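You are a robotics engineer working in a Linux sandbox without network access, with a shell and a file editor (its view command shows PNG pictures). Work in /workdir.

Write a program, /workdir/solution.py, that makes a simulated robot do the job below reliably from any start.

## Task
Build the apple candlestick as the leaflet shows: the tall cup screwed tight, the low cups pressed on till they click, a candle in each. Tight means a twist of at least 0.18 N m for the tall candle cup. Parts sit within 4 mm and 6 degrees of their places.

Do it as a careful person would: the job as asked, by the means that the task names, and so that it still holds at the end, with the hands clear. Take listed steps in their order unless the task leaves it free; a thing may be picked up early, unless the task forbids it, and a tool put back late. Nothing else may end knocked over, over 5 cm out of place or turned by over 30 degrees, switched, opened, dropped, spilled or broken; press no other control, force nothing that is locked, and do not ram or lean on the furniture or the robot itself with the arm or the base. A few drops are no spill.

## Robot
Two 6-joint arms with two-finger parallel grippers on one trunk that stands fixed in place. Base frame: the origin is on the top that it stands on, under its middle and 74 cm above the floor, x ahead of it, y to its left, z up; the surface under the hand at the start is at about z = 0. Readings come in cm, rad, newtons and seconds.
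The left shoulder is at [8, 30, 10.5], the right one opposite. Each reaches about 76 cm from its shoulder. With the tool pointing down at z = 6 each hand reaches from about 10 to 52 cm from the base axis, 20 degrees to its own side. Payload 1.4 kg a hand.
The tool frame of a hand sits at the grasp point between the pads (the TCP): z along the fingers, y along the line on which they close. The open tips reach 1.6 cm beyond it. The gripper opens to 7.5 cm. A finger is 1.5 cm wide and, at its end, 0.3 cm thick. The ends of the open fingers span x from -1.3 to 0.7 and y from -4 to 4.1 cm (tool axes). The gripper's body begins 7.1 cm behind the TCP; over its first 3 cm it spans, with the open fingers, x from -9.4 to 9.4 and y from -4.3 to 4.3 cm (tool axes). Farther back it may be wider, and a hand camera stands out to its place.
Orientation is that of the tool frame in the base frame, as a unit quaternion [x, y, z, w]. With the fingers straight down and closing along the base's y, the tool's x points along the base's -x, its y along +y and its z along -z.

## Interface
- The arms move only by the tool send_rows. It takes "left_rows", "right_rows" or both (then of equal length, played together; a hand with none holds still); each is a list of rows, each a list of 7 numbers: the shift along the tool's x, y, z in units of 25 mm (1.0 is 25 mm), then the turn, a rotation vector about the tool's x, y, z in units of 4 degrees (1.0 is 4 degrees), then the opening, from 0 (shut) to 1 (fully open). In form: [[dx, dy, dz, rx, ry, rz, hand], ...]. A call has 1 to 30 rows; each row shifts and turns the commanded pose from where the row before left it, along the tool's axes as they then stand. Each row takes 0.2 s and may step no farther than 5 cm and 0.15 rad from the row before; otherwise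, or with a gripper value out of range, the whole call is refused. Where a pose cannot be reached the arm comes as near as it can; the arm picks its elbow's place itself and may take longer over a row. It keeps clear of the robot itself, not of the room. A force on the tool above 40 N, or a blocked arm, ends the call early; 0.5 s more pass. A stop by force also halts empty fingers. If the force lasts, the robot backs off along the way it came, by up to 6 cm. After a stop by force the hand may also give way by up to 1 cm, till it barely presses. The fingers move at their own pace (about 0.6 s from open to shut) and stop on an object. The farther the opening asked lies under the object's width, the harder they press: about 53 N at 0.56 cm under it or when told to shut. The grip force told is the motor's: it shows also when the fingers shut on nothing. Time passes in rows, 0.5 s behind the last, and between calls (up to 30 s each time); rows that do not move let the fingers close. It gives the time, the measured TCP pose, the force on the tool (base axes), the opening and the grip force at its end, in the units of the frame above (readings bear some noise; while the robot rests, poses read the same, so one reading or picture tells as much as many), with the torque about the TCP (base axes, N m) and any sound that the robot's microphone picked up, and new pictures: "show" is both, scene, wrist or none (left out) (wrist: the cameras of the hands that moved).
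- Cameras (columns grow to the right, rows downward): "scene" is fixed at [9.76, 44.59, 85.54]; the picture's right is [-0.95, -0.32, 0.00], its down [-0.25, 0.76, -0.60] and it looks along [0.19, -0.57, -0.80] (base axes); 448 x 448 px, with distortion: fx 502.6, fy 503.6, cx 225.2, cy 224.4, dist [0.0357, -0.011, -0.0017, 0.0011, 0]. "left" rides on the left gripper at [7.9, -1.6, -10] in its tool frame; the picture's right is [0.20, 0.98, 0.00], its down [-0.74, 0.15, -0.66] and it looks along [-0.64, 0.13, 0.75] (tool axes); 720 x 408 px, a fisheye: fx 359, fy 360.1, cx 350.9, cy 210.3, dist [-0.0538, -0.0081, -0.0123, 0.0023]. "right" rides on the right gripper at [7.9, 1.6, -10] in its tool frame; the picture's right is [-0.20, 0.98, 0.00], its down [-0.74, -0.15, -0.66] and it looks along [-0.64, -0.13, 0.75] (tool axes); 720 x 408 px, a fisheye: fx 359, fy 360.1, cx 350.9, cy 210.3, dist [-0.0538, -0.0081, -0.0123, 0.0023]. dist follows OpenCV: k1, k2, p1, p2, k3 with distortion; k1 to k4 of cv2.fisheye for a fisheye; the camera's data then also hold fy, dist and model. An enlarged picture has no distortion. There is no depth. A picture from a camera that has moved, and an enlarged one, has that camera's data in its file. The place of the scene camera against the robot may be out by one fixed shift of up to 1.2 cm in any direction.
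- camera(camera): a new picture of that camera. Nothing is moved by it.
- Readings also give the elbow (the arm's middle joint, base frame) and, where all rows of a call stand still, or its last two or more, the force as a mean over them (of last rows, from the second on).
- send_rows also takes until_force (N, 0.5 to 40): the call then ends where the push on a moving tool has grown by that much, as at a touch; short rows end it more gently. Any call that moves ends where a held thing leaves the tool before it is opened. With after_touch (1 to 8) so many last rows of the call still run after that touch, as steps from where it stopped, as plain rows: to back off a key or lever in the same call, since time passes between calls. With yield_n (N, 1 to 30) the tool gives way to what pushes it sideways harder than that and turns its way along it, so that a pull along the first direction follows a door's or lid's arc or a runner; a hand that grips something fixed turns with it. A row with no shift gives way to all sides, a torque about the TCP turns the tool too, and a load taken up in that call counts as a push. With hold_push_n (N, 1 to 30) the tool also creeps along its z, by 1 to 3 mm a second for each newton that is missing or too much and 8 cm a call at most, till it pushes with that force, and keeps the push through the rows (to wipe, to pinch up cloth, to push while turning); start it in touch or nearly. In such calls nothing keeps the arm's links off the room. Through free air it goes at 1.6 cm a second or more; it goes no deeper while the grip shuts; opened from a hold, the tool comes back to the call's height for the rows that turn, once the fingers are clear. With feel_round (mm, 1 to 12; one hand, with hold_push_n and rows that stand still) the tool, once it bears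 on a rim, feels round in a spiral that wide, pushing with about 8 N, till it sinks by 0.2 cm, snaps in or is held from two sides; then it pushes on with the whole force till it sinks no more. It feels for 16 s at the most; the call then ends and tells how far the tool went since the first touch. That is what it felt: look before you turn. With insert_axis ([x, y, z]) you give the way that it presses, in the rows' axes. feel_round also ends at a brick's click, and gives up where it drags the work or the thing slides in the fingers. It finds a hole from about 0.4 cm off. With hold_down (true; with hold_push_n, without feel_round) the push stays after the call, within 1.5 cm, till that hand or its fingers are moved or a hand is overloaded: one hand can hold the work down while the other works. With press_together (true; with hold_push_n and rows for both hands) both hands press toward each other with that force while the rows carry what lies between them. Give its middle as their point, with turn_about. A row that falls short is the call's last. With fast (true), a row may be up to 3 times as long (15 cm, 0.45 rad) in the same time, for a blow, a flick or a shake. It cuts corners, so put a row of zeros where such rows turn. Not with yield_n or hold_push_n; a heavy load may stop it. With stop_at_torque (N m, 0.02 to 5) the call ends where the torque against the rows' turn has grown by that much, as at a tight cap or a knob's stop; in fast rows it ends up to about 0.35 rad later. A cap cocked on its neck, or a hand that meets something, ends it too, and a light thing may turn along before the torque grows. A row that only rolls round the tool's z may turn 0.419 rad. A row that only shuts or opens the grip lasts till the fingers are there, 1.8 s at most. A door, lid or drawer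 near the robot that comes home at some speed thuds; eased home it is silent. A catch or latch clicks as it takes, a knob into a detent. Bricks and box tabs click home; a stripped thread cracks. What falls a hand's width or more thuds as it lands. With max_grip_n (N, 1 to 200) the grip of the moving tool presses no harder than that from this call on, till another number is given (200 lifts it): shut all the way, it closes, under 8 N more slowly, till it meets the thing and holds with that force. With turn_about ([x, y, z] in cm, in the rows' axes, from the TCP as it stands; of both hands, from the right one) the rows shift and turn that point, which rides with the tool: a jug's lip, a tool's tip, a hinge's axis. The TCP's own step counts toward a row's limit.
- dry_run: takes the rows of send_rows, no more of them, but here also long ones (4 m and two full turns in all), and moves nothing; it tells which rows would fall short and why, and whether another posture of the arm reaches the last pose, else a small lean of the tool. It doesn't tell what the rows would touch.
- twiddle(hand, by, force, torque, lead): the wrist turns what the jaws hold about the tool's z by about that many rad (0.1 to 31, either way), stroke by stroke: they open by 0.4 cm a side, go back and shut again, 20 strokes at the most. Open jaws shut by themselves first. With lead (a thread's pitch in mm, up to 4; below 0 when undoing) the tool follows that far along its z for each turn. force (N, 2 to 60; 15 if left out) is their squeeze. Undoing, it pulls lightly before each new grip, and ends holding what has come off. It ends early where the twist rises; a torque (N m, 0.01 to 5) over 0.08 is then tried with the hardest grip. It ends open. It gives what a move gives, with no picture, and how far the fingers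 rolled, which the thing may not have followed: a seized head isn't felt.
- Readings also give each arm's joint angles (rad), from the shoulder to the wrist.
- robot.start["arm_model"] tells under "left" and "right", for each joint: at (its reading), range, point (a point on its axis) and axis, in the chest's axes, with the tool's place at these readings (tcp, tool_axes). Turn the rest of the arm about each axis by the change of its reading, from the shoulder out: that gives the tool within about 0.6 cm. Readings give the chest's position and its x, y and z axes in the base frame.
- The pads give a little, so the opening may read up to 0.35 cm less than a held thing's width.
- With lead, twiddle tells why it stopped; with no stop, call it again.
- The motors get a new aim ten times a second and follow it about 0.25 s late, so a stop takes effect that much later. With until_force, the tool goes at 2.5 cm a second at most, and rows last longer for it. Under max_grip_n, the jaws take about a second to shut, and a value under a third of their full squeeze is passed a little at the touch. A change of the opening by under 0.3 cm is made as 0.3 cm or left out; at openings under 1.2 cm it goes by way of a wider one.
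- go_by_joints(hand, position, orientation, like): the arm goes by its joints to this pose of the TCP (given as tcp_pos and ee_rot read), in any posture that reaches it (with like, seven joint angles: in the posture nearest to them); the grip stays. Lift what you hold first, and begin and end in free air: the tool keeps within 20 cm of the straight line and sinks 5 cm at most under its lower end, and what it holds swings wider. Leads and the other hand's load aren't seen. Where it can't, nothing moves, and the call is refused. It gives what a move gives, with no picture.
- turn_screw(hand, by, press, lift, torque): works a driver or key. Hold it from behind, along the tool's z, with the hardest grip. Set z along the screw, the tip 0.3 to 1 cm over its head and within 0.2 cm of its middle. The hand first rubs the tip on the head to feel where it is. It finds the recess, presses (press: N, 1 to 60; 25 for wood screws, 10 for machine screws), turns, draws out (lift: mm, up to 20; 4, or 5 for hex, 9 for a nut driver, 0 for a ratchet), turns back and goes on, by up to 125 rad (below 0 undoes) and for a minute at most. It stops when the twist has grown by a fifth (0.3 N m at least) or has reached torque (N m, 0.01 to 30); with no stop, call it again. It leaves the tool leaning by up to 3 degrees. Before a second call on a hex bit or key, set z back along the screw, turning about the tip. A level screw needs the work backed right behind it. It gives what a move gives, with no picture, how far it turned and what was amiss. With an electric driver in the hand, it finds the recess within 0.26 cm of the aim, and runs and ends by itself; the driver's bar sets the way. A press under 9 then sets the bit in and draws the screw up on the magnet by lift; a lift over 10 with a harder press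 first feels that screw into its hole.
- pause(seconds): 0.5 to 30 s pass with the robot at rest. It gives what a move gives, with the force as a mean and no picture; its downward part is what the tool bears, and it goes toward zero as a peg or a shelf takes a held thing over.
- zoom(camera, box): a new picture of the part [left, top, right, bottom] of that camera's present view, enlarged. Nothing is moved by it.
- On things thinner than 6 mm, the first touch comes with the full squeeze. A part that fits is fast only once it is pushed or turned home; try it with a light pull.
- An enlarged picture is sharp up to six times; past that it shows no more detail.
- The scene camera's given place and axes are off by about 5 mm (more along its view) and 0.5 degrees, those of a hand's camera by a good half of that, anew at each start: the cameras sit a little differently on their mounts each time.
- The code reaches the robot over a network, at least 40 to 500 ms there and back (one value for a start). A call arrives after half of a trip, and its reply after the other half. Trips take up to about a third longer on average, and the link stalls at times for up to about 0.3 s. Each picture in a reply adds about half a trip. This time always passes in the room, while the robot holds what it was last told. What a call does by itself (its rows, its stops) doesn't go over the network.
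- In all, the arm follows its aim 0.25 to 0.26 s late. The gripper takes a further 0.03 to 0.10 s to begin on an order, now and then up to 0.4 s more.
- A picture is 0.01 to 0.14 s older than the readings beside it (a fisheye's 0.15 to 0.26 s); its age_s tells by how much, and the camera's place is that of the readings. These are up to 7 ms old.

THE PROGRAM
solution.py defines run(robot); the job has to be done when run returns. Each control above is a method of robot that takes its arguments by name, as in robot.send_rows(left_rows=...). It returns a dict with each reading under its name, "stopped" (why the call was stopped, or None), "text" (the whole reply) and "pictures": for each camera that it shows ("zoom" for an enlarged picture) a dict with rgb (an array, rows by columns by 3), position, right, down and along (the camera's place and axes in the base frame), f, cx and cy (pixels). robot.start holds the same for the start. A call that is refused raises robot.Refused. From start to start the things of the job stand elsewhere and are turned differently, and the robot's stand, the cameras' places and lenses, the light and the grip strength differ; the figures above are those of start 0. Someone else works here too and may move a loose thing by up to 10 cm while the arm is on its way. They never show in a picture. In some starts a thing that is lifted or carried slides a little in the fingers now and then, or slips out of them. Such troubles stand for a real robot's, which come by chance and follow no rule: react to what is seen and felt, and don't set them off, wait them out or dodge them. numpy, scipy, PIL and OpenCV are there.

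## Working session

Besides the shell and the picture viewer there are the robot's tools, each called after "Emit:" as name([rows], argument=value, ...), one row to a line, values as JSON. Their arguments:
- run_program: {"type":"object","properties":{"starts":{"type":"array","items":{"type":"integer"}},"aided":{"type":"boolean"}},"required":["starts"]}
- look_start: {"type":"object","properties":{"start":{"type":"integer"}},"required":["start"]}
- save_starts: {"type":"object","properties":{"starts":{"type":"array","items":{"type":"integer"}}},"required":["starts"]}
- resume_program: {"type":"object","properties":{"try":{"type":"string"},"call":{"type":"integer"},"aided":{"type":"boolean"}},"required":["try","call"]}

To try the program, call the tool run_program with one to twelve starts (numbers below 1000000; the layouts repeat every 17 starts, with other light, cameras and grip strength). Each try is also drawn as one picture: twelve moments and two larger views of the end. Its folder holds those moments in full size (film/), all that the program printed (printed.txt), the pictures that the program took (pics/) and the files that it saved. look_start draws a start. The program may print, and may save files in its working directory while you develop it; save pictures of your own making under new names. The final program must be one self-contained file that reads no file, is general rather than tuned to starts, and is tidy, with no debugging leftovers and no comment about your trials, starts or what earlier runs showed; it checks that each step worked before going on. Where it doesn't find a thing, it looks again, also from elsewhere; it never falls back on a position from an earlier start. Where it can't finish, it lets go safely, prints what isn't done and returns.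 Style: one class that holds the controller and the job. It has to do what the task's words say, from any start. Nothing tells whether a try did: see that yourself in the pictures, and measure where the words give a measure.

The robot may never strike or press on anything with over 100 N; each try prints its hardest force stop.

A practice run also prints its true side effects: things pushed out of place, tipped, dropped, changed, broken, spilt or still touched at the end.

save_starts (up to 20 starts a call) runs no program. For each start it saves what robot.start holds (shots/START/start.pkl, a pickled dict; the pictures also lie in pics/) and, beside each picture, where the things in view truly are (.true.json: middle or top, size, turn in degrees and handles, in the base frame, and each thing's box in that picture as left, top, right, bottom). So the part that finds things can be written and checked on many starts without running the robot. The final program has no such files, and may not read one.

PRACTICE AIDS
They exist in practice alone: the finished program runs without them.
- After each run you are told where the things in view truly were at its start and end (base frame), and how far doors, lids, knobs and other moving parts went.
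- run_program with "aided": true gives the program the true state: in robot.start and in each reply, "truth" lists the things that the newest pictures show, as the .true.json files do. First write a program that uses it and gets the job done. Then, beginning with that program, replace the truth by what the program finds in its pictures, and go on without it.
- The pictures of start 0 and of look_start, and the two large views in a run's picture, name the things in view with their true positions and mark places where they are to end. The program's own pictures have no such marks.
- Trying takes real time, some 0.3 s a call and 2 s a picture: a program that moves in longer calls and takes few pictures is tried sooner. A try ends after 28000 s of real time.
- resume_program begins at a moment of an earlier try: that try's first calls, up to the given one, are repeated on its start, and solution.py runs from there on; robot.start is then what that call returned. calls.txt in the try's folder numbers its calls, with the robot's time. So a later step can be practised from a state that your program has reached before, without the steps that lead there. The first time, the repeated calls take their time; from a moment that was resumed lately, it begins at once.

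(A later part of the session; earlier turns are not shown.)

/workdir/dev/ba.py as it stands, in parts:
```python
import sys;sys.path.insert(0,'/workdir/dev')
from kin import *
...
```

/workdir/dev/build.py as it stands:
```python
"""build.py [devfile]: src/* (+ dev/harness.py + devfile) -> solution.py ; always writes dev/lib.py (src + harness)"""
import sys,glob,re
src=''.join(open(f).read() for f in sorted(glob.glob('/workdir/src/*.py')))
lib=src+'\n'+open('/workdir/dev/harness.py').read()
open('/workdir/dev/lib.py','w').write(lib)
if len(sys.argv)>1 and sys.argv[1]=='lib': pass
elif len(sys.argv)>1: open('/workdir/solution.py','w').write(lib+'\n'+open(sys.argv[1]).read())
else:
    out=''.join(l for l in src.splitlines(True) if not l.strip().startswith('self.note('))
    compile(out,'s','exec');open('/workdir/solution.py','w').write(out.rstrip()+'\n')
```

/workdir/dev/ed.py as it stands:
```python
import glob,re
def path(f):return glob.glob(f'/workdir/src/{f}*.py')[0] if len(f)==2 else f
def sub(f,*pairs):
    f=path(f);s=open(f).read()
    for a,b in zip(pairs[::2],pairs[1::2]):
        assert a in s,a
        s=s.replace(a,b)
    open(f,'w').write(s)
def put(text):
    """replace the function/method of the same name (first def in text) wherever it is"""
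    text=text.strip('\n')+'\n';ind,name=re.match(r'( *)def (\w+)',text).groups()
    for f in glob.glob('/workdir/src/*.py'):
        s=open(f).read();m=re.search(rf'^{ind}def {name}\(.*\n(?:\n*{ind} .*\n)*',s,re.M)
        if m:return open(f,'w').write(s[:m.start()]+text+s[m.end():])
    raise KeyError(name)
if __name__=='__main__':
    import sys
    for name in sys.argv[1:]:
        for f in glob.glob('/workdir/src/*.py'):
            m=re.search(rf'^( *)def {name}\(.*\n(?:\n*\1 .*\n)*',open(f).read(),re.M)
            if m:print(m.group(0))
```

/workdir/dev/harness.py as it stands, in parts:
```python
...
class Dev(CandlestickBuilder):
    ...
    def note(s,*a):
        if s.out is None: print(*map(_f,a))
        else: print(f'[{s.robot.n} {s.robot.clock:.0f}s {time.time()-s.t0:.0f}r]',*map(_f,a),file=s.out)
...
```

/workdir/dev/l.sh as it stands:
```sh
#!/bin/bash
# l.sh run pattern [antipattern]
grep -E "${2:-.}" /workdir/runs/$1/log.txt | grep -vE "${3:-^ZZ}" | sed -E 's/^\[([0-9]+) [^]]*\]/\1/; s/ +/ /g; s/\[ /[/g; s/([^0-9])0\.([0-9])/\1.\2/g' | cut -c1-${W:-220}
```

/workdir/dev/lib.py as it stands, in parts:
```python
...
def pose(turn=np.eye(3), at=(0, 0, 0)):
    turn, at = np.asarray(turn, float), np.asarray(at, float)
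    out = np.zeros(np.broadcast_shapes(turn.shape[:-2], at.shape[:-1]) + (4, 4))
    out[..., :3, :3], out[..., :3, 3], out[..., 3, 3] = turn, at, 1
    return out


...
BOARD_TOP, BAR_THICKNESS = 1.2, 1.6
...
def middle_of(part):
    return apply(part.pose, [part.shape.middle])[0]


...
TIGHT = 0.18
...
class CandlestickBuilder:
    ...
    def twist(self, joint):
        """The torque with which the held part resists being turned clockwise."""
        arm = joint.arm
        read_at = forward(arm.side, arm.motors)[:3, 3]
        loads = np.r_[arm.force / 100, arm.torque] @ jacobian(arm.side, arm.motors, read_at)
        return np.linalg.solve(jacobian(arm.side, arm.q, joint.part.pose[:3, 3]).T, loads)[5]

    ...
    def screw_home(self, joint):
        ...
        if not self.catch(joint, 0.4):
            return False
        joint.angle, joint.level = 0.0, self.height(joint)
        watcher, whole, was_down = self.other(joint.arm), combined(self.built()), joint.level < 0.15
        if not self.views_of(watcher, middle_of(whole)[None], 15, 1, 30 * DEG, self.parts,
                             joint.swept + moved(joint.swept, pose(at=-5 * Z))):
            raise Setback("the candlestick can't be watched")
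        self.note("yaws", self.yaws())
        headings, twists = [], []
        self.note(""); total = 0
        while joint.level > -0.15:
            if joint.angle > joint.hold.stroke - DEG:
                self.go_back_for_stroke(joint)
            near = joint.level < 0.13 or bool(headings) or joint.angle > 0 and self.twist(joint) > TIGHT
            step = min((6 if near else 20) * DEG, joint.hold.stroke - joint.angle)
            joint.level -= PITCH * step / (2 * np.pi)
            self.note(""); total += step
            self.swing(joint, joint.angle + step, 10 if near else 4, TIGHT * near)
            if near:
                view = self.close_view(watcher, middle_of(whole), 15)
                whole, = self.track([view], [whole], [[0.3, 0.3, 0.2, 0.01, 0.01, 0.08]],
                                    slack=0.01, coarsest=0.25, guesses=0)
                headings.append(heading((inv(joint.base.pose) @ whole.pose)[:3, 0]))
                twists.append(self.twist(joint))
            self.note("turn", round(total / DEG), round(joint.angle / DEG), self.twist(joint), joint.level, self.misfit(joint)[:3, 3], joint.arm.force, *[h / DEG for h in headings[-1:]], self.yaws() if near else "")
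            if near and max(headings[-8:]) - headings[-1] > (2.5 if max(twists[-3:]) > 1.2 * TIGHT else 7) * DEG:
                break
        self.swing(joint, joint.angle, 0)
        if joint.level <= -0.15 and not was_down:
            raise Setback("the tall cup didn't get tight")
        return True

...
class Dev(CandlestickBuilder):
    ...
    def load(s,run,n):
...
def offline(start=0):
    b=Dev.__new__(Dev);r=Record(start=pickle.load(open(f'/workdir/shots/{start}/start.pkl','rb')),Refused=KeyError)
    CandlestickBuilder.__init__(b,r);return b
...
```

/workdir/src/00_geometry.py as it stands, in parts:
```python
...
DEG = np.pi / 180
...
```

```bash
cd /workdir; awk -F'[][ ]+' '$2>=685 && $2<=960' runs/032_start106/log.txt | grep -vE "\] *$" | sed -E 's/^\[([0-9]+) [^]]*\]/\1/; s/ +/ /g; s/\[ /[/g; s/([^0-9])0\.([0-9])/\1.\2/g' | cut -c1-190 | head -70; python3 dev/ed.py confirm join
```

```text
685 track (foot .52 [.52] [440] [0. .01 -.01] [.07 .01 -.01])
685 turn 1542 72 .31 -.05 [.05 .15 -.32] [.5 -.2 8.7] .83 (None None None)
687 track (foot .52 [.52] [439] [-0. 0. 0.] [.01 -.02 -.06])
687 turn 1548 78 .34 -.05 [.06 .11 -.25] [1.4 -.2 9.7] .77 (None None None)
689 track (foot .52 [.52] [438] [-.01 .01 .01] [-.02 .05 -.15])
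689 turn 1554 84 .45 -.05 [.11 .08 -.28] [1.2 .7 8.4] .62 (None None None)
691 track (foot .52 [.52] [438] [-0. .01 .01] [-.01 -.04 -.05])
691 turn 1560 90 .43 -.05 [.1 .06 -.28] [1.7 .3 9.2] .58 (None None None)
693 track (foot .52 [.52] [436] [-0. -.01 -0. ] [-.03 0. -.08])
693 turn 1566 96 .30 -.06 [.18 -.12 -.31] [3.1 .9 9.3] .50 (None None None)
695 track (foot .52 [.52] [447] [0. -0. -.01] [0. .06 -.01])
695 turn 1572 102 .09 -.06 [.13 -.23 -.32] [2.1 .3 9. ] .49 (None None None)
697 track (foot .49 [.49] [467] [-0. -0. -.01] [.13 -.05 .03])
697 turn 1575 105 .04 -.06 [.05 -.31 -.33] [1.7 .3 8.2] .52 (None None None)
702 track (tall cup .72 [.72] [158] [-.03 .01 .07] [-.02 -.09 .01])
702 grip -.10
707 track (foot .51 [.51] [438] [0. -.01 -.01] [-.09 .04 -.09])
707 turn 1581 6 .32 -.06 [.1 .09 -.36] [.7 -.9 9.7] .43 (None None None)
709 track (foot .50 [.5] [443] [-0. -0. 0.] [-.09 -.02 -.07])
709 turn 1587 12 .19 -.06 [-.03 .19 -.39] [-.3 -1.2 9.8] .36 (None None None)
711 track (foot .51 [.51] [451] [.01 -.01 -.01] [-.03 .02 -.04])
711 turn 1593 18 .21 -.07 [-.15 .28 -.39] [-.1 -.8 9.7] .32 (None None None)
713 track (foot .50 [.5] [449] [-.01 0. 0. ] [-0. -.04 -.04])
713 turn 1599 24 .11 -.07 [-.13 .2 -.4 ] [0. .7 10.1] .27 (None None None)
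715 track (foot .52 [.52] [444] [.01 -.01 0. ] [-.07 -.01 -.01])
715 turn 1605 30 -.08 -.07 [-.04 .17 -.41] [-.5 .3 9.4] .26 (None None None)
717 track (foot .52 [.52] [437] [.01 -0. -.01] [.02 .02 .03])
717 turn 1611 36 .30 -.07 [.06 .12 -.43] [.7 .7 9.6] .29 (None None None)
719 track (foot .52 [.52] [437] [-.01 0. -0. ] [-.03 -.02 -.11])
719 turn 1617 42 .58 -.07 [.05 .05 -.48] [1.7 -.1 10.3] .18 (None None None)
721 track (foot .51 [.51] [437] [-0. .01 .01] [.12 -.04 -.01])
721 turn 1623 48 .53 -.08 [.04 .02 -.49] [2. 1.5 7.3] .17 (None None None)
723 track (foot .51 [.51] [434] [-.01 -.04 .01] [0. .01 -.58])
723 turn 1629 54 .42 -.08 [.08 .01 -.51] [2.9 2.1 7.7] -.41 (None None None)
725 track (foot .52 [.52] [437] [.02 -.04 -0. ] [-.08 -.01 -.4 ])
725 turn 1635 60 .18 -.08 [.09 -.18 -.5 ] [2.1 1.4 8.3] -.81 (None None None)
727 track (foot .50 [.5] [448] [-0. .01 0. ] [.03 0. .05])
727 turn 1641 66 .10 -.08 [.08 -.35 -.46] [2.8 .9 7.5] -.76 (None None None)
729 track (foot .49 [.49] [472] [-0. -.01 -.01] [.02 -.03 -.02])
729 turn 1647 72 -.08 -.08 [-.01 -.5 -.47] [1.7 2. 8. ] -.78 (None None None)
731 track (foot .49 [.49] [476] [-.01 .01 0. ] [.04 .05 .05])
731 turn 1653 78 .19 -.09 [0. -.58 -.41] [3.3 .7 7.6] -.73 (None None None)
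733 track (foot .46 [.46] [479] [0. -.03 -0. ] [-.09 0. -.07])
733 turn 1659 84 .17 -.09 [-.02 -.62 -.42] [3.4 1.7 7.1] -.80 (None None None)
735 track (foot .48 [.48] [483] [-.02 .02 .01] [.07 -.01 -.17])
735 turn 1665 90 .35 -.09 [-.09 -.58 -.42] [4.7 -.1 8.7] -.97 (None None None)
737 track (foot .47 [.47] [486] [0. -.04 -.02] [.01 .08 -.19])
737 turn 1671 96 .21 -.09 [-.16 -.57 -.46] [5. .9 7.9] -1.16 (None None None)
739 track (foot .47 [.47] [482] [-0. .01 -0. ] [.05 -.02 0. ])
739 turn 1677 102 .14 -.09 [-.19 -.43 -.48] [4.6 -.3 7.6] -1.16 (None None None)
741 track (foot .47 [.47] [484] [-.01 .02 .01] [.04 -.09 .02])
741 turn 1680 105 .08 -.10 [-.22 -.4 -.45] [4.4 -.5 7.7] -1.13 (None None None)
746 track (tall cup .74 [.74] [159] [-.05 -.14 .14] [.16 -.14 0. ])
746 grip -.10
751 track (foot .53 [.53] [438] [-.01 -.01 0. ] [-.07 -.04 -.14])
751 turn 1686 6 .47 -.10 [.14 0. -.34] [1.9 -.2 9.3] -1.28 (None None None)
753 track (foot .51 [.51] [441] [.01 -0. -.01] [.01 .05 -.04])
753 turn 1692 12 .33 -.10 [.08 .09 -.39] [.2 -1.2 9.1] -1.32 (None None None)
755 track (foot .51 [.51] [447] [0. -.01 -.01] [.03 -.01 -.02])
755 turn 1698 18 .28 -.10 [-.05 .21 -.4 ] [1.2 -.2 9.3] -1.34 (None None None)
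757 track (foot .49 [.49] [455] [-0. .01 .01] [-.03 0. -.05])
757 turn 1704 24 .28 -.10 [-.15 .28 -.4 ] [-.4 -.7 9.4] -1.39 (None None None)
759 track (foot .49 [.49] [450] [.02 -.02 -.02] [.05 .09 .03])
759 turn 1710 30 -.04 -.11 [-.09 .19 -.41] [.6 .1 9.9] -1.36 (None None None)
761 track (foot .51 [.51] [446] [-.01 0. .01] [-.02 -.04 0. ])
761 turn 1716 36 .01 -.11 [-.05 .14 -.42] [.3 .6 9.4] -1.36 (None None None)
763 track (foot .50 [.5] [441] [-.01 .02 .01] [-.01 -.03 -.04])
763 turn 1722 42 .40 -.11 [.04 .11 -.46] [.3 1.2 9.8] -1.39 (None None None)
765 track (foot .51 [.51] [441] [-0. -0. 0.] [0. -.07 -.03])
765 turn 1728 48 .50 -.11 [.02 .05 -.51] [1.3 1.1 8.5] -1.42 (None None None)
    def confirm(self, part):
        """Looks where the part is on its way to its seat, and tells whether it is right down."""
        seat, middle = inv(part.base.pose) @ self.seated(part), middle_of(part)
        near, missing = self.nearest_arm(middle - self.foot.pose[:3, 3]), self.foot
        for arm in (near, self.other(near)):
            self.park(self.other(arm))
            views = self.views_of(arm, middle[None], 8 if part.felt_home else 14, 2, 15 * DEG, [part, self.foot])
            for height in np.arange(0, part.place.entry + part.place.drop, 1.2):
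                part.pose = part.base.pose @ shifted(seat, height * Z)
                seen, below = self.track(views, [part, self.underlay(part, part.base)],
                                         [[0.4, 0.4, 0.6, 0.06, 0.06, 0.1], [0.3, 0.3, 0.3, 0.02, 0.02, 0.1]])
                misfit = inv(below.pose @ seat) @ seen.pose
                self.note("confirm", part.kind, seen.score, below.score, misfit[:3, 3], rotvec(misfit) / DEG)
                centred = norm(misfit[:2, 3]) < 0.6
                if seen.score > (0.28 if centred else 0.45):
                    down = centred and misfit[2, 3] < 0.35 and angle_between(misfit[:3, 2], Z) < 6 * DEG
                    part.pose = part.base.pose @ seat @ pose(spin(Z, heading(misfit[:3, 0]))) if down else seen.pose
                    return down
                missing = part if below.score > 0.2 else missing
            part.pose = part.base.pose @ seat
        self.lose(missing)

    def join(self, arm, place, hold):
        """Fits the held part to its base and lets go of it, unless it didn't even get onto it."""
        joint, part = self.present(arm, place, hold), arm.held
        bring_home = {"tall cup": self.screw_home, "low cup": self.press_home}.get(part.kind, self.slide_home)
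        self.heard, part.felt_home = "", False
        with suppress(Setback):
            for attempt in range(3):
                if attempt or self.height(joint) > joint.entry - 0.35:
                    self.line_up(joint)
                part.felt_home = bring_home(joint)
                if part.felt_home:
                    break
        with suppress(Setback):
            self.lead(arm, [arm.motors], np.zeros(6))
        self.check_hold(arm)
        astray = norm(self.misfit(joint)[:2, 3]) > 0.6 and not (part.felt_home or place.threaded)
        if arm.held and (astray or self.height(joint) > joint.entry - 0.35):
            part.base = None
            self.glide(arm, self.tool_over(joint, place.rise))
            raise Setback(f"the {part.kind} didn't get onto its place")
        self.let_go(arm, hold)
        if part.felt_home:
            part.pose = self.seated(part)
```

```bash
cd /workdir; awk -F'[][ ]+' '$2>=766 && $2<=1060' runs/032_start106/log.txt | grep -vE "\] *$" | sed -E 's/^\[([0-9]+) [^]]*\]/\1/; s/ +/ /g; s/\[ /[/g; s/([^0-9])0\.([0-9])/\1.\2/g' | grep -v "track (foot [^)]*) *$" | cut -c1-170 | head -80
```

```text
767 turn 1734 54 .52 -.11 [.02 .05 -.52] [2.8 1.2 7.4] -1.90 (None None None)
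769 turn 1740 60 .35 -.12 [.01 -.09 -.51] [.7 .5 8.9] -2.88 (None None None)
771 turn 1746 66 .15 -.12 [.05 -.26 -.48] [2. .7 8.4] -3.04 (None None None)
773 turn 1752 72 .09 -.12 [-0. -.42 -.47] [2. -.2 8.3] -3.08 (None None None)
775 turn 1758 78 -.07 -.12 [-.05 -.59 -.46] [3. 2.5 7.8] -3.02 (None None None)
777 turn 1764 84 .18 -.13 [-.1 -.64 -.44] [5.1 .3 7.9] -3.03 (None None None)
779 turn 1770 90 .17 -.13 [-.15 -.73 -.41] [5.4 1.8 7.5] -3.07 (None None None)
781 turn 1776 96 .24 -.13 [-.27 -.67 -.44] [5.6 1. 8.3] -3.66 (None None None)
783 turn 1782 102 .25 -.13 [-.36 -.61 -.45] [4.7 -.5 8.4] -4.16 (None None None)
785 turn 1785 105 .17 -.13 [-.38 -.5 -.45] [5. -.7 7.4] -4.23 (None None None)
790 track (tall cup .74 [.74] [159] [-.01 -.24 .15] [.05 -.13 0. ])
790 grip -.10
795 turn 1791 6 .49 -.13 [.11 0. -.5 ] [.6 -.3 9.2] -4.39 (None None None)
797 turn 1797 12 .58 -.14 [.15 .02 -.52] [.7 -.5 8.6] -4.46 (None None None)
799 turn 1803 18 .53 -.14 [.16 -.04 -.58] [.5 .7 8.6] -4.53 (None None None)
801 turn 1809 24 .36 -.14 [.25 -.09 -.59] [1.6 .9 9.2] -4.60 (None None None)
803 turn 1815 30 .26 -.14 [.21 -.21 -.63] [1.5 2.7 9.1] -4.68 (None None None)
805 turn 1821 36 .12 -.14 [.23 -.35 -.64] [1.9 3.4 8.4] -4.66 (None None None)
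807 turn 1827 42 -.06 -.15 [.2 -.56 -.66] [1.8 3.4 8.8] -4.57 (None None None)
809 turn 1833 48 .21 -.15 [.24 -.6 -.64] [4.7 3.7 7.5] -5.28 (None None None)
811 turn 1839 54 .17 -.15 [-.08 -.6 -.6 ] [5.5 4. 5.6] -8.21 (None None None)
812 raise the tall cup didn't get tight
831 track (long bar .60 [.62 .61 .53 .63] [172 124 124 127] [-.01 .01 -0. ] [.06 -.02 .34])
831 track (short bar .47 [.47 .53 .47 .41] [100 116 166 172] [-.01 -.01 -0. ] [.02 .08 -2.25])
831 aligned
837 track (tall cup .64 [.63 .65] [184 175] [-.01 -.11 .06] [.26 -.22 -.01]) (foot .56 [.55 .58] [236 214] [-.03 -.05 .04] [.37 .06 .32])
837 regrip tall cup
841 track (tall cup .80 [.8] [159] [-.07 .11 .09] [.46 .44 .78])
843 track (tall cup .74 [.74] [122] [.1 .17 -.06] [.25 -.22 .43])
846 gripped 2.59 2.70
853 track (tall cup .71 [.76 .74 .62] [99 101 101] [-.01 -.01 -.02] [.14 -.23 4.24]) (foot .49 [.45 .48 .53] [138 116 153] [-.05 .32 -.01] [.31 .29 .39])
856 track (tall cup .66 [.73 .59] [100 101] [-.1 -0. .01] [.35 .11 -.29]) (foot .49 [.42 .55] [135 157] [-.05 -.02 -.04] [.04 .07 -.06])
861 yaws (None None None)
863 turn 6 6 -.07 .03 [-.23 .11 -.17] [-.4 1.1 9.3] -.20 (None None None)
865 turn 12 12 .24 .03 [-.27 .17 -.21] [-.6 -2. 9.8] -.32 (None None None)
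867 turn 18 18 .37 .03 [-.26 .11 -.24] [.1 -1.2 11.6] -.24 (None None None)
869 turn 24 24 .38 .03 [-.22 .18 -.29] [-.2 -.5 9. ] -.32 (None None None)
871 turn 30 30 .51 .02 [-.18 .17 -.33] [-.8 -1.1 9. ] -.37 (None None None)
873 turn 36 36 .26 .02 [-.15 .1 -.36] [.9 -.4 9.3] -.48 (None None None)
875 turn 42 42 .30 .02 [-.1 -.01 -.37] [.3 -1.1 9.3] -.49 (None None None)
877 turn 48 48 .00 .02 [-.1 -.08 -.39] [1.8 -1.2 7. ] -.57 (None None None)
879 turn 54 54 -.01 .02 [-.08 -.17 -.43] [1.6 -1.5 6.1] -.54 (None None None)
881 turn 60 60 .44 .01 [-.13 -.11 -.44] [.5 -2.3 7.2] -.58 (None None None)
883 turn 66 66 .55 .01 [-.14 .09 -.4 ] [-.6 -2.4 7.5] -2.27 (None None None)
885 turn 72 72 .44 .01 [-.1 .12 -.4 ] [-.6 -1.7 8.3] -2.48 (None None None)
887 turn 78 78 .30 .01 [-.04 .22 -.37] [-.5 -.8 8.5] -2.56 (None None None)
889 turn 84 84 .37 .01 [-.03 .14 -.36] [-1. -2.1 9.3] -2.57 (None None None)
891 turn 90 90 .31 .00 [-.04 .04 -.43] [-.8 -1. 7.3] -2.60 (None None None)
893 turn 96 96 .04 .00 [-.08 -.1 -.39] [.1 -1.7 6.8] -2.60 (None None None)
895 turn 102 102 .05 -.00 [-.2 -.19 -.4 ] [-1.2 -.6 7.6] -2.54 (None None None)
897 turn 105 105 .06 -.00 [-.23 -.17 -.41] [-.4 -1.6 6.8] -2.54 (None None None)
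902 track (tall cup .73 [.73] [119] [-.17 .03 .07] [.2 .1 .02])
902 grip -.16
907 turn 111 6 -.03 -.00 [-.05 .09 -.31] [.2 -.3 9.3] -2.57 (None None None)
909 turn 117 12 -.07 -.01 [.07 0. -.31] [.6 -.1 10. ] -2.47 (None None None)
911 turn 123 18 .36 -.01 [.11 -.07 -.35] [1.2 -2. 10.2] -2.53 (None None None)
913 turn 129 24 .55 -.01 [.08 -.12 -.38] [.8 -.9 9.6] -2.65 (None None None)
915 turn 135 30 .49 -.01 [.09 -.17 -.45] [.4 -1.4 9.6] -2.64 (None None None)
917 turn 141 36 .39 -.01 [.13 -.26 -.47] [2.2 -1.6 9.6] -2.70 (None None None)
919 turn 147 42 .22 -.02 [.07 -.37 -.5 ] [2.6 -1.9 8.7] -2.79 (None None None)
921 turn 153 48 .11 -.02 [.01 -.5 -.49] [6.7 -5.8 5.2] -2.91 (None None None)
923 turn 159 54 -.00 -.02 [-.03 -.69 -.5 ] [4.1 -3.8 5.1] -2.85 (None None None)
925 turn 165 60 .34 -.02 [-.09 -.75 -.53] [2.7 -4.7 6.6] -2.90 (None None None)
927 turn 171 66 .22 -.02 [-.56 -.43 -.55] [3.1 -5. 6.6] -7.54 (None None None)
948 track (long bar .58 [.61 .46 .65 .57] [122 123 174 113] [-.01 -.01 -.01] [.01 .01 .22])
948 track (short bar .53 [.61 .49 .5 .57] [114 169 101 102] [-0. 0. 0.] [-.02 .1 -.26])
948 aligned
955 track (tall cup .65 [.67 .62] [168 174] [.03 .03 0. ] [-.13 .15 -3.69]) (foot .54 [.58 .5 ] [169 178] [-.03 .04 -.01] [.05 .21 .14])
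955 next
955 SAVED low cup
961 inspect low cup [.83 .83] [-.1 .14 -.09] tilt .65
961 plan low cup left cost 2.43 from [27.86 -14.42 2.52] lean 35.00 to [43.71 1.63 15.17] 3.20 2.70
966 track (low cup .68 [.68] [174] [.08 -.04 .04] [.51 -.04 .43])
968 track (low cup .72 [.72] [173] [.23 .09 -.03] [.03 0. .28])
971 gripped 2.58 2.70
974 track (low cup .75 [.75] [128] [.04 .01 -.05] [.32 .47 .97])
982 track (low cup .70 [.65 .71 .76] [113 104 91] [.04 -0. -.02] [-.14 -.13 .44]) (short bar .53 [0. .53 .52] [0 93 88] [.16 .06 -.09] [.08 .38 .3 ])
989 track (low cup .67 [.6 .71] [58 90] [0. -.01 -0. ] [-.06 .01 .06]) (short bar .52 [0. .52] [0 86] [-.03 .01 -.02] [.01 .02 -.29])
996 track (low cup .66 [.53 .76] [68 90] [-.01 0. -.01] [.17 -.06 .01]) (short bar .54 [0. .54] [0 87] [.02 .03 .05] [0. .01 -.04])
1003 track (low cup .69 [.62 .73] [54 90] [0. -0. 0.] [-.19 .1 .01]) (short bar .46 [0. .46] [0 82] [0. .02 .01] [.01 .01 -.08])
```

```bash
cd /workdir; export OMP_NUM_THREADS=1 OPENBLAS_NUM_THREADS=1; cat > /tmp/e1.py <<'E'
import sys; sys.path.insert(0,'/workdir/dev')
from ed import *
sub('75',"""        headings, twists = [], []
        self.note(""); total = 0
        while joint.level > -0.15:""","""        headings, twists, turns_along = [], [], False
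        self.note(""); total = 0
        while joint.level > -0.15 and not turns_along:""",
"""                twists.append(self.twist(joint))
""","""                twists.append(self.twist(joint))
                turns_along = max(headings[-8:]) - headings[-1] > (2.5 if max(twists[-3:]) > 1.2 * TIGHT else 7) * DEG
""",
"""            if near and max(headings[-8:]) - headings[-1] > (2.5 if max(twists[-3:]) > 1.2 * TIGHT else 7) * DEG:
                break
""","",
"if joint.level <= -0.15 and not was_down:","if not turns_along and not was_down:")
E
python3 /tmp/e1.py; python3 dev/ed.py screw_home plan_shove shove make_room plan_cramped_move; ls runs/032_start116 | head -30
```

```text
    def screw_home(self, joint):
        """Turns the cup down its thread, stroke by stroke. Tells whether it got tight.

        Near the seat the hand pushes so firmly that the foot withstands more than the twist that is asked for.
        The cup is tight when the other hand sees the candlestick turn along all the same.
        """
        if not self.catch(joint, 0.4):
            return False
        joint.angle, joint.level = 0.0, self.height(joint)
        watcher, whole, was_down = self.other(joint.arm), combined(self.built()), joint.level < 0.15
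        if not self.views_of(watcher, middle_of(whole)[None], 15, 1, 30 * DEG, self.parts,
                             joint.swept + moved(joint.swept, pose(at=-5 * Z))):
            raise Setback("the candlestick can't be watched")
        self.note("yaws", self.yaws())
        headings, twists, turns_along = [], [], False
        self.note(""); total = 0
        while joint.level > -0.15 and not turns_along:
            if joint.angle > joint.hold.stroke - DEG:
                self.go_back_for_stroke(joint)
            near = joint.level < 0.13 or bool(headings) or joint.angle > 0 and self.twist(joint) > TIGHT
            step = min((6 if near else 20) * DEG, joint.hold.stroke - joint.angle)
            joint.level -= PITCH * step / (2 * np.pi)
            self.note(""); total += step
            self.swing(joint, joint.angle + step, 10 if near else 4, TIGHT * near)
            if near:
                view = self.close_view(watcher, middle_of(whole), 15)
                whole, = self.track([view], [whole], [[0.3, 0.3, 0.2, 0.01, 0.01, 0.08]],
                                    slack=0.01, coarsest=0.25, guesses=0)
                headings.append(heading((inv(joint.base.pose) @ whole.pose)[:3, 0]))
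                twists.append(self.twist(joint))
                turns_along = max(headings[-8:]) - headings[-1] > (2.5 if max(twists[-3:]) > 1.2 * TIGHT else 7) * DEG
            self.note("turn", round(total / DEG), round(joint.angle / DEG), self.twist(joint), joint.level, self.misfit(joint)[:3, 3], joint.arm.force, *[h / DEG for h in headings[-1:]], self.yaws() if near else "")
        self.swing(joint, joint.angle, 0)
        if not turns_along and not was_down:
            raise Setback("the tall cup didn't get tight")
        return True

    def plan_shove(self, part):
        """An arm and its tool's poses, to push the part with shut fingers to where it has more room; or None."""
        skin, own = apply(part.pose, part.shape.skin), self.solids_of(only=[part])
        things, spot = self.furniture + self.solids_of([part]), np.r_[middle_of(part)[:2], skin[:, 2].min()]
        turns = np.array([leaning(*np.array(angles) * DEG)
                          for angles in product(range(0, 360, 15), range(0, 85, 12), range(0, 360, 45))])
        ways = np.vstack([ring(6, 0, 24), ring(3, 0, 24)])
        worth = (np.minimum(self.room_over(spot + ways, part), 9) - 0.15 * norm(spot + ways - 26 * X, axis=1)
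                 + self.random.uniform(0, 1, len(ways)))
        for way, height in product(ways[np.argsort(-worth)], (0.9, 0.6 * np.ptp(skin[:, 2]))):
            if distance(skin + 0.5 * Z + np.linspace(0.2, 1, 5)[:, None, None] * way, things).min() < 0:
                continue
            behind = spot + height * Z - np.linspace(12, 0, 50)[:, None] * unit(way)
            tip = behind[max(np.argmax(distance(behind, own) < 1.2) - 1, 0)]
            tools, stroke = pose(turns, tip - turns @ (1.4 * Z)), way + 1.2 * unit(way)
            stops = np.stack([tools @ pose(at=-5 * Z), tools, shifted(tools, stroke / 2), shifted(tools, stroke),
                              shifted(tools, 0.9 * stroke) @ pose(at=-5 * Z)], 1)
            for arm in sorted(self.arms, key=lambda each: -each.side * spot[1]):
                q, around = inverse(arm.side, stops), things + self.parked_solids(self.other(arm))
                usable = np.flatnonzero(self.reachable(arm, q).all(1))
                if len(usable):
                    gap = np.minimum(self.clearance(arm, q[usable], around, 0, far=1.0).reshape(-1, 5).min(1),
                                     self.clearance(arm, q[usable, :2], own, 0, far=1.0).reshape(-1, 2).min(1))
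                    if gap.max() > 0.25:
                        return arm, stops[usable[gap.argmax()]]
        return None

    def shove(self, part):
        """Pushes a part that can't be grasped where it lies. After that it counts as lost."""
        arm, stops = self.plan_shove(part) or (None, None)
        if not arm:
            raise Setback(f"the {part.kind} can't be got at")
        self.note("shove", arm.name, stops[1][:3, 3], stops[3][:3, 3], stops[1][:3, 2])
        self.park_both()
        self.set_opening(arm, 0)
        self.travel(arm, inverse(arm.side, stops[0]))
        part.last_pose, part.pose = shifted(part.pose, 0.8 * (stops[3] - stops[1])[:3, 3]), None
        for stop in stops[1:]:
            self.glide(arm, stop, pace=0.15)

    def make_room(self, part):
        """A move that takes away the nearest loose neighbour of a part that can't be got at."""
        def gap(point):
            return distance(point[None], self.solids_of(only=[part]), far=20.0)[0]

        loose = [each for each in self.of_kind(*KIT[2:]) if not (each is part or each.pose is None or each.done)]
        for each in sorted(loose, key=lambda each: gap(middle_of(each))):
            places = [place for place in self.spare_places(each) if gap(place.pose[:3, 3]) > 13]
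            if gap(middle_of(each)) < 11.5 and places and (move := self.plan_cramped_move(each, places)):
                return move
        return None

    def plan_cramped_move(self, part, goals):
        """A move with room to spare if there is one, or else with a low lift or a squeeze."""
        moves = (self.plan_move(part, goals, lift, squeeze) for squeeze, lift in product((0, 0.4), (3.2, 0.9)))
        return next(filter(None, moves), None)

calls.txt
film.png
log.txt
printed.txt
s1014.pkl
s1069.pkl
s1132.pkl
s1175.pkl
s1331.pkl
s1378.pkl
s1426.pkl
s197.pkl
s253.pkl
s361.pkl
s421.pkl
s58.pkl
s905.pkl
s960.pkl
solution.py
v1011.jpg
v1014.jpg
v1018.jpg
v1021.jpg
v1024.jpg
v1026.jpg
v1031.jpg
v1035.jpg
v1038.jpg
v1039.jpg
v1044.jpg
```

```bash
cd /workdir; cat src/35_grasps.py; python3 dev/ed.py holds plan_move spare_places
```

```text
# ---------------------------------------------------------------- ways to hold the parts

def symmetries(kind):
    """The turns about its axis that leave a part looking the same."""
    count = 2 if "bar" in kind else 24
    return pose(spin(Z, np.arange(count) * 2 * np.pi / count))


@lru_cache(None)
def grasps_for(kind):
    """Tool poses in the part's frame, each with the part's width there and how much it is disliked."""
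    found, height = [], SHAPES[kind].height

    def add(leans, width, dislike, level=None, lowest=None, along=0.0, depth=0.7):
        for lean in np.array(leans) * DEG:
            turn, pad = leaning(0, lean), np.array([-0.05, 0, depth])
            hangs = -((FINGER_SOLIDS[0].points - pad) @ turn[2]).min()
            contact = [along, 0, lowest + hangs if level is None else level]
            found.append((pose(turn, contact - turn @ pad), width, dislike))

    if "bead" in kind:
        add(range(-180, 180, 6), 5.4, 0, level=2.7, depth=0.2)
    elif "bar" in kind:
        for along, dislike in ((0, 0), (-2.2, 0.2), (-4, 0.8)):
            add(range(-30, 61, 3), 2.8, dislike, lowest=0.3, along=along)
        for (roll, width, back), lean in product([(90, 1.6, 1.1), (180, 2.8, 1.2), (270, 1.6, 1.1)], (-20, 0, 20, 40)):
            found.append((pose(spin(X, roll * DEG), 0.8 * Z) @ pose(leaning(0, lean * DEG), back * Z), width, 1))
    elif "cup" in kind:
        add(range(-50, 101, 5), 2.7, 0, lowest=height - 1.75)
        add(range(-180, 180, 10), 3.7, 3, level=height - 2.15, depth=0.5)
        if kind == "tall cup":
            add(range(90, 271, 10), 2.4, 4, level=1.3, depth=1.0)
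    else:
        for level, dislike in ((7.8, 0), (6.5, 0.1), (5.2, 0.3)):
            add(range(-30, 101, 6), 2.0, dislike, level=level, depth=0.3)
        for level, dislike in ((6.5, 1), (8.2, 2), (4.5, 2), (1.2, 3)):
            add(range(-150, 151, 12), 2.0, dislike, level=level, depth=1.0)
    if "cup" in kind or "bead" in kind:
        found += [(pose(spin(X, side * np.pi / 2), height / 2 * Z) @ pose(at=-0.4 * Z), height, 5) for side in (1, -1)]
    tools, widths, dislikes = map(np.array, zip(*found))
    return Record(tools=tools, widths=widths, dislikes=dislikes)


def resting_turns(part):
    """The ways to set a part down for a new grasp: its turn, how far it falls and how much that is disliked."""
    swings = spin(Z, np.arange(0, 180 if "bar" in part.kind else 360, 45) * DEG)
    if "bar" in part.kind:
        turns = [(turn, 0.45 if roll else 0, 1.5 if roll else 0)
                 for roll in (0, 40, -40, 105, -105) for turn in swings @ spin(X, roll * DEG)]
        return turns + [(turn, 0, 1.5) for turn in swings @ part.pose[:3, :3] if turn[2, 2] < 0.5]
    lying = {"tall cup": 75, "low cup": 105, "candle": 90}.get(part.kind, 102)
    turns = [(turn, 0, 1.5) for turn in swings @ spin(Y, lying * DEG)] + [(np.eye(3), 0, 0.5 * (part.kind == "candle"))]
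    if part.pose[2, 2] < -0.9:
        turns += [(turn, 0.5, 2.5) for turn in swings @ spin(Y, 120 * DEG)] + [(spin(Y, np.pi), 0, 1.5)]
    return turns


    def holds(self, arm, part, place, grasps, slack=0.0):
        """Rates the grasps for the part at a place. Gives their costs, and for each how the hand comes and goes.

        The place tells the part's pose, how far it rises straight up from there, and what it rests on.
        The fingers may seem to cut into these by the slack.
        """
        tools = place.pose @ symmetries(part.kind) @ grasps.tools[:, None]
        kind, turn = np.nonzero(self.reachable(arm, inverse(arm.side, tools)) & (tools[..., 2, 2] < 0.3))
        costs, ways = np.full(len(tools), np.inf), {}
        under = self.furniture[:1] + self.solids_of(only=[self.board, *place.bases])
        close = under + moved(part.shape.solids, place.pose)
        squat = [each for each in self.of_kind(*STACK, "low cup") if each is not part and not each.base]
        things = (self.furniture[1:] + self.solids_of([part, self.board, *place.bases, *squat])
                  + shrunk(self.solids_of(only=squat), place.squeeze) + self.parked_solids(self.other(arm)))
        if len(kind):
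            q, widths = inverse(arm.side, tools[kind, turn]), grasps.widths[kind]
            fits = ((self.clearance(arm, q, close, widths + 1.1, far=0.5) > 0.08 - slack)
                    & (self.clearance(arm, q, self.solids_of(only=[place.base]), widths, far=0.5) > -0.1 - slack))
            kind, turn = kind[fits], turn[fits]
        if not len(kind):
            return costs, ways
        tools, widths = tools[kind, turn], grasps.widths[kind]

        def sweep(way, near, shares):
            """Costs of shifting each open hand along its way, and its gaps to other things and to the near ones."""
            q = inverse(arm.side, shifted(tools[:, None], way[:, None] * shares[:, None]))
            room = joint_room(q - arm.errors[:6]).min(1)
            q, width = np.nan_to_num(q), np.repeat(widths + 1.1, len(shares))
            gap, own = (self.clearance(arm, q, each, width, far=2.0).reshape(len(q), -1) for each in (things, near))
            cost = (0.5 / np.maximum(gap.min(1), 0.01)) ** 2 + 0.1 / np.maximum(room, 0.01)
            return np.where((room > 0.035) & (gap.min(1) > 0.1) & (own.min(1) > 0.05 - slack), cost, np.inf), gap, own

        up, back = np.tile(Z, (len(tools), 1)), -tools[:, :3, 2]
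        total = sweep(place.rise * up, under, np.linspace(0, 1, int(place.rise / 2) + 2))[0]
        exits = 5.5 * unit(np.array([up, back, back * [1, 1, 0.3]]))
        rated = [sweep(way, close, np.linspace(0, 1, 4)) for way in exits]
        leaving = np.array([cost + np.maximum(1.5 - np.minimum(gap, own)[:, -1], 0) for cost, gap, own in rated])
        slant = ramp(abs(tools[:, 2, 1]), 0.25, 0.7)
        total = total + leaving.min(0) + grasps.dislikes[kind] + place.steep * angle_between(back, Z) + 8 * slant
        for tool in arm.failed_tools:
            change = inv(tool) @ tools
            total += 4 * (norm(change[:, :3, 3], axis=1) < 3) * ramp(norm(rotvec(change), axis=1), 0.8, 0)
        clear = np.zeros((len(costs), 24), bool)
        clear[kind, turn] = total < np.inf
        strokes = np.cumprod([clear[kind, turn - k] for k in range(1, 13)], axis=0).sum(0) * 15 * DEG
        total = total + place.threaded * 6 / (strokes + 0.1)
        for k in np.argsort(-total):
            if total[k] < np.inf:
                best = leaving[:, k].argmin()
                costs[kind[k]] = total[k]
                ways[kind[k]] = Record(tool=tools[k], way=exits[best, k], width=widths[k], stroke=strokes[k],
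                                       opening=min(widths[k] + 0.55 + np.clip(rated[best][1][k].min(), 0.3, 1.6), 7.5))
        return costs, ways

    def plan_move(self, part, goals, lift=3.2, squeeze=0.0):
        """The first move of the cheapest way to one of the goals, by way of spare places if need be.

        The part has to have room to rise by the lift.
        """
        grasps = grasps_for(part.kind)
        holder = next((each for each in self.of_kind("holder") if norm((each.pose - part.pose)[:3, 3]) < 1.5), None)
        places = [make_place(part.pose, holder), *goals]
        places[0].rise, places[0].squeeze = 3.2 if holder else lift, squeeze
        lifted = apply(part.pose, part.shape.skin) + (places[0].rise + 0.5) * Z
        if distance(lifted, self.solids_of(only=[each for each in self.built() if "bar" in each.kind])).min() < 0:
            return None
        rated, aim = [], slice(1, 1 + len(goals))
        for enough in (12, np.inf):
            rated += [[self.holds(arm, part, place, grasps) for arm in self.arms] for place in places[len(rated):]]
            costs = np.array([np.concatenate([cost for cost, _ in both]) for both in rated])
            costs += self.random.uniform(0, 0.5 * self.setbacks, costs.shape[1])
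            moves = (costs[:, None] + costs).min(2) + [place.dislike for place in places]
            total, before = dijkstra(np.nan_to_num(moves, posinf=0), indices=0, return_predecessors=True)
            if total[aim].min() < enough:
                way = [1 + total[aim].argmin()]
                while before[way[-1]]:
                    way.append(before[way[-1]])
                side, kind = divmod((costs[0] + costs[way[-1]]).argmin(), len(grasps.tools))
                return Record(part=part, arm=self.arms[side], hold=rated[0][side][1][kind], place=places[way[-1]],
                              lift=places[0].rise, cost=total[aim].min())
            if costs[0].min() == np.inf:
                break
            places += self.spare_places(part)
        return None

    def spare_places(self, part):
        """Free places on the board or the table where the part can be set down for a new grasp."""
        cells = GRID[::6, ::6].reshape(-1, 2)
        cells = cells[(cells[:, 0] > 13) & (cells[:, 0] < 42) & (abs(cells[:, 1]) < 42)]
        local = abs(apply(inv(self.board.pose), np.c_[cells, np.zeros(len(cells))]))[:, :2]
        outside = (local - self.board.shape.corners.max(0)[:2]).max(1)
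        spots = np.c_[cells, self.level + BOARD_TOP * (outside < 0)]
        room = self.room_over(spots, part)
        usable = (room > part.shape.radius + 1.5) & (abs(outside) > part.shape.radius + 0.5)
        worth = np.where(usable, np.minimum(room, 9) + 0.5 * np.minimum(abs(outside), 6)
                         - 0.2 * norm(cells - [26, 0], axis=1), -np.inf)
        places = []
        for _ in range(4):
            if worth.max() > -np.inf:
                spot = spots[worth.argmax()]
                worth[norm(spots - spot, axis=1) < 13] = -np.inf
                for turn, fall, dislike in resting_turns(part):
                    offset = [*(turn @ part.shape.middle)[:2], (part.shape.corners @ turn[2]).min() - fall]
                    places.append(make_place(pose(turn, spot - offset), dislike=6 + dislike))
        if part.kind == "candle":
            places += [make_place(holder.pose, holder, 1.8, dislike=6) for holder in self.of_kind("holder")
                       if distance(holder.pose[None, :3, 3] + 3.5 * Z, self.solids_of([part]))[0] > 1]
        return places
```

```bash
cd /workdir; export OMP_NUM_THREADS=1 OPENBLAS_NUM_THREADS=1; python3 dev/build.py lib; W=200 dev/l.sh 032_start116 "." "track|turn" | awk '$1>=1426' | grep -vE "^[0-9]+ *$" | head -30; cat dev/mc2.py | head -50; sed -n 1,60p dev/ed.py
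```

```text
 [.1 .15 .27 .23 .07 .29]] [[.06 .03 .06]
 [.06 .04 .07]] play [.97 .53 .52 .89 .89 .86] ([-2.37 -.5 -.62 -3.3 -.1 .28 .09 .19 -.22 .28 .25] [-.08 .22 .3 ]) ([-3.56 -.29 .48 2.61 -2.85 -.64 .11 .21 -.33 .16 .14] [-.04 .26 -.17])
1426 confirm candle .73 .72 [.05 .02 .05] [.09 -.16 -1.32]
1426 next
1426 SAVED candle
1431 inspect candle [.89 .55] [.05 1.28 -.28] tilt 90.80
1431 raise the candle can't be got at
1431 SETBACK the candle can't be got at 
1438 inspect candle [.64 .69] [.25 -.52 .22] tilt 86.52
1438 raise the candle can't be got at
1438 SETBACK the candle can't be got at 
1444 inspect candle [.5 .89] [.14 .75 -.06] tilt 89.36
1444 raise the candle can't be got at
1444 SETBACK the candle can't be got at 
1450 inspect candle [.67 .67] [-.22 -.83 .14] tilt 86.50
1450 raise the candle can't be got at
1450 SETBACK the candle can't be got at 
1456 inspect candle [.58 .9 ] [.17 .85 -.15] tilt 89.06
1456 raise the candle can't be got at
1456 SETBACK the candle can't be got at 
1462 inspect candle [.46 .91] [.05 .03 .04] tilt 89.19
1462 raise the candle can't be got at
1462 SETBACK the candle can't be got at 
1469 inspect candle [.61 .68] [-.11 -.95 -.05] tilt 89.19
1469 raise the candle can't be got at
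1469 SETBACK the candle can't be got at 
1476 inspect candle [.85 .84] [-.45 .94 -.3 ] tilt 89.58
1476 raise the candle can't be got at
1476 SETBACK the candle can't be got at 
1484 inspect candle [.69 .92] [.5 .09 .42] tilt 88.79
from lib import *
import glob,re
rng=np.random.default_rng(int(sys.argv[1]));S=[];T=time.time()
for d in ['030_start63','030_start65','030_start53','030_start50','030_start45','028_start42']:
    for l in open(f'/workdir/runs/{d}/log.txt'):
        m=re.match(r'\[(\d+) .*SAVED (.*)',l)
        if m and m[2] not in('end','red bead','long bar'):S.append((d,int(m[1]),m[2]))
while time.time()-T<int(sys.argv[2]):
    d,n,kind=S[rng.integers(len(S))];b=offline(4);b.robot.n=0;b.list_lookouts=lambda a:0;b.load(d,n)
    p=[p for p in b.of_kind(kind) if not p.done][0];things=b.furniture[1:]+b.solids_of([p,b.board])
    while True:
        tilt={'tall cup':[52,76,76,0,180],'low cup':[50,105,105,0,180],'candle':[90],'red bead':[102,0,180],'yellow bead':[102,0,180]}.get(kind)
        t=rng.choice(tilt or [0,0,90,180]);R=spin(Z,rng.uniform(0,6.28))@spin(Y if tilt else X,t*DEG)
        xy=b.foot.pose[:2,3]+[-2,-2]+rng.normal(0,[6,10])
        on=(abs(apply(inv(b.board.pose),[[*xy,0]])[0,:2])<[32,13]).all()
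        p.pose=pose(R,[*(xy-(R@p.shape.middle)[:2]),b.level+1.2*on-(p.shape.corners@R[2]).min()])
        g=distance(apply(p.pose,p.shape.skin),things).min()
        if g>0.05 and distance(apply(p.pose,p.shape.skin),b.solids_of(only=[b.board])).min()>-0.15:break
    t0=time.time();seats=b.free_seats(kind);how='';rel=(middle_of(p)-b.foot.pose[:3,3])[:2].round()
    for _ in range(8):
        if b.plan_cramped_move(p,seats):how+='P';break
        near=[o for o in b.of_kind(*KIT[2:]) if o is not p and not o.done and o.pose is not None and distance(middle_of(o)[None],b.solids_of(only=[p]),20.)[0]<11.5]
        if near:
            for o in near:o.pose=None
            how+='r';continue
        s=b.plan_shove(p)
        if not s:how+='X';break
        w=(s[1][3]-s[1][1])[:3,3];p.pose=shifted(p.pose,w-1.2*unit(w));how+='s'
    print(how,kind,t,'rel',rel,f'{time.time()-t0:.0f}s',flush=True)
import glob,re
def path(f):return glob.glob(f'/workdir/src/{f}*.py')[0] if len(f)==2 else f
def sub(f,*pairs):
    f=path(f);s=open(f).read()
    for a,b in zip(pairs[::2],pairs[1::2]):
        assert a in s,a
        s=s.replace(a,b)
    open(f,'w').write(s)
def put(text):
    """replace the function/method of the same name (first def in text) wherever it is"""
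    text=text.strip('\n')+'\n';ind,name=re.match(r'( *)def (\w+)',text).groups()
    for f in glob.glob('/workdir/src/*.py'):
        s=open(f).read();m=re.search(rf'^{ind}def {name}\(.*\n(?:\n*{ind} .*\n)*',s,re.M)
        if m:return open(f,'w').write(s[:m.start()]+text+s[m.end():])
    raise KeyError(name)
if __name__=='__main__':
    import sys
    for name in sys.argv[1:]:
        for f in glob.glob('/workdir/src/*.py'):
            m=re.search(rf'^( *)def {name}\(.*\n(?:\n*\1 .*\n)*',open(f).read(),re.M)
            if m:print(m.group(0))
```

```bash
cd /workdir/dev; export OMP_NUM_THREADS=1 OPENBLAS_NUM_THREADS=1; cat > /tmp/c9.py <<'E'
import sys; sys.path.insert(0,'/workdir/dev')
from lib import *
b=offline(4);b.robot.n=0;b.list_lookouts=lambda a:0;b.load('032_start116',1426)
for p in b.parts:
    if p.pose is not None: print(p.kind,p.done,middle_of(p).round(1),p.pose[:3,2].round(2),p.pose[:3,0].round(2))
print(b.level,BOARD_TOP,b.board.shape.corners.max(0))
E
python3 /tmp/c9.py; ls ../runs/032_start116/*.jpg | tail -3; ls ../runs/032_start116/ | grep -v jpg
```

```text
board False [31.3  6.  -0.1] [ 0.01 -0.    1.  ] [0.05 1.   0.  ]
foot False [33.5  5.8  8.8] [ 0. -0.  1.] [ 0.99 -0.17 -0.  ]
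red bead True [33.5  5.8  5.5] [ 0. -0.  1.] [ 1.    0.07 -0.  ]
long bar True [33.3  5.6  9. ] [0.01 0.   1.  ] [-0.16 -0.99  0.01]
yellow bead True [33.5  5.8 11.7] [ 0. -0.  1.] [ 0.82  0.58 -0.  ]
short bar True [33.3  5.5 15.2] [ 0.01 -0.    1.  ] [-0.98  0.18  0.01]
tall cup True [33.7  5.8 18.1] [ 0.01 -0.    1.  ] [ 1.    0.05 -0.01]
low cup True [32.1 -3.1 11.1] [ 0.01 -0.    1.  ] [-0.41 -0.91 -0.  ]
low cup True [34.9 14.6 11.1] [ 0.01 -0.    1.  ] [-0.92  0.39  0.01]
low cup True [39.9  4.8 17.2] [ 0.01 -0.01  1.  ] [ 0.05 -1.   -0.01]
low cup True [27.3  6.7 17.4] [ 0.01 -0.    1.  ] [ 0.66  0.75 -0.  ]
candle True [32.1 -3.1 15.8] [ 0.01 -0.    1.  ] [ 0.77 -0.64 -0.01]
candle True [35.  14.6 15.8] [ 0.01 -0.    1.  ] [ 0.99  0.13 -0.01]
candle True [33.7  5.8 23.7] [ 0.01 -0.    1.  ] [ 0.92 -0.38 -0.01]
candle False [45.6 -0.6  0.7] [-0.05 -1.    0.03] [ 0.05 -0.03 -1.  ]
candle True [39.9  4.8 21.9] [ 0.01 -0.01  1.  ] [ 0.98 -0.17 -0.01]
holder False [33.2 -8.1  2. ] [0. 0. 1.] [1. 0. 0.]
holder False [ 39.1 -11.1   2. ] [0. 0. 1.] [1. 0. 0.]
holder False [ 38.9 -16.6   2. ] [0. 0. 1.] [1. 0. 0.]
holder False [ 32.7 -19.2   2. ] [0. 0. 1.] [1. 0. 0.]
holder False [ 33.  -13.6   2. ] [0. 0. 1.] [1. 0. 0.]
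-0.14507947934172694 1.2 [32.  13.   1.2]
../runs/032_start116/v992.jpg
../runs/032_start116/v995.jpg
../runs/032_start116/v996.jpg
calls.txt
film.png
log.txt
printed.txt
s1014.pkl
s1069.pkl
s1132.pkl
s1175.pkl
s1331.pkl
s1378.pkl
s1426.pkl
s197.pkl
s253.pkl
s361.pkl
s421.pkl
s58.pkl
s905.pkl
s960.pkl
solution.py
```

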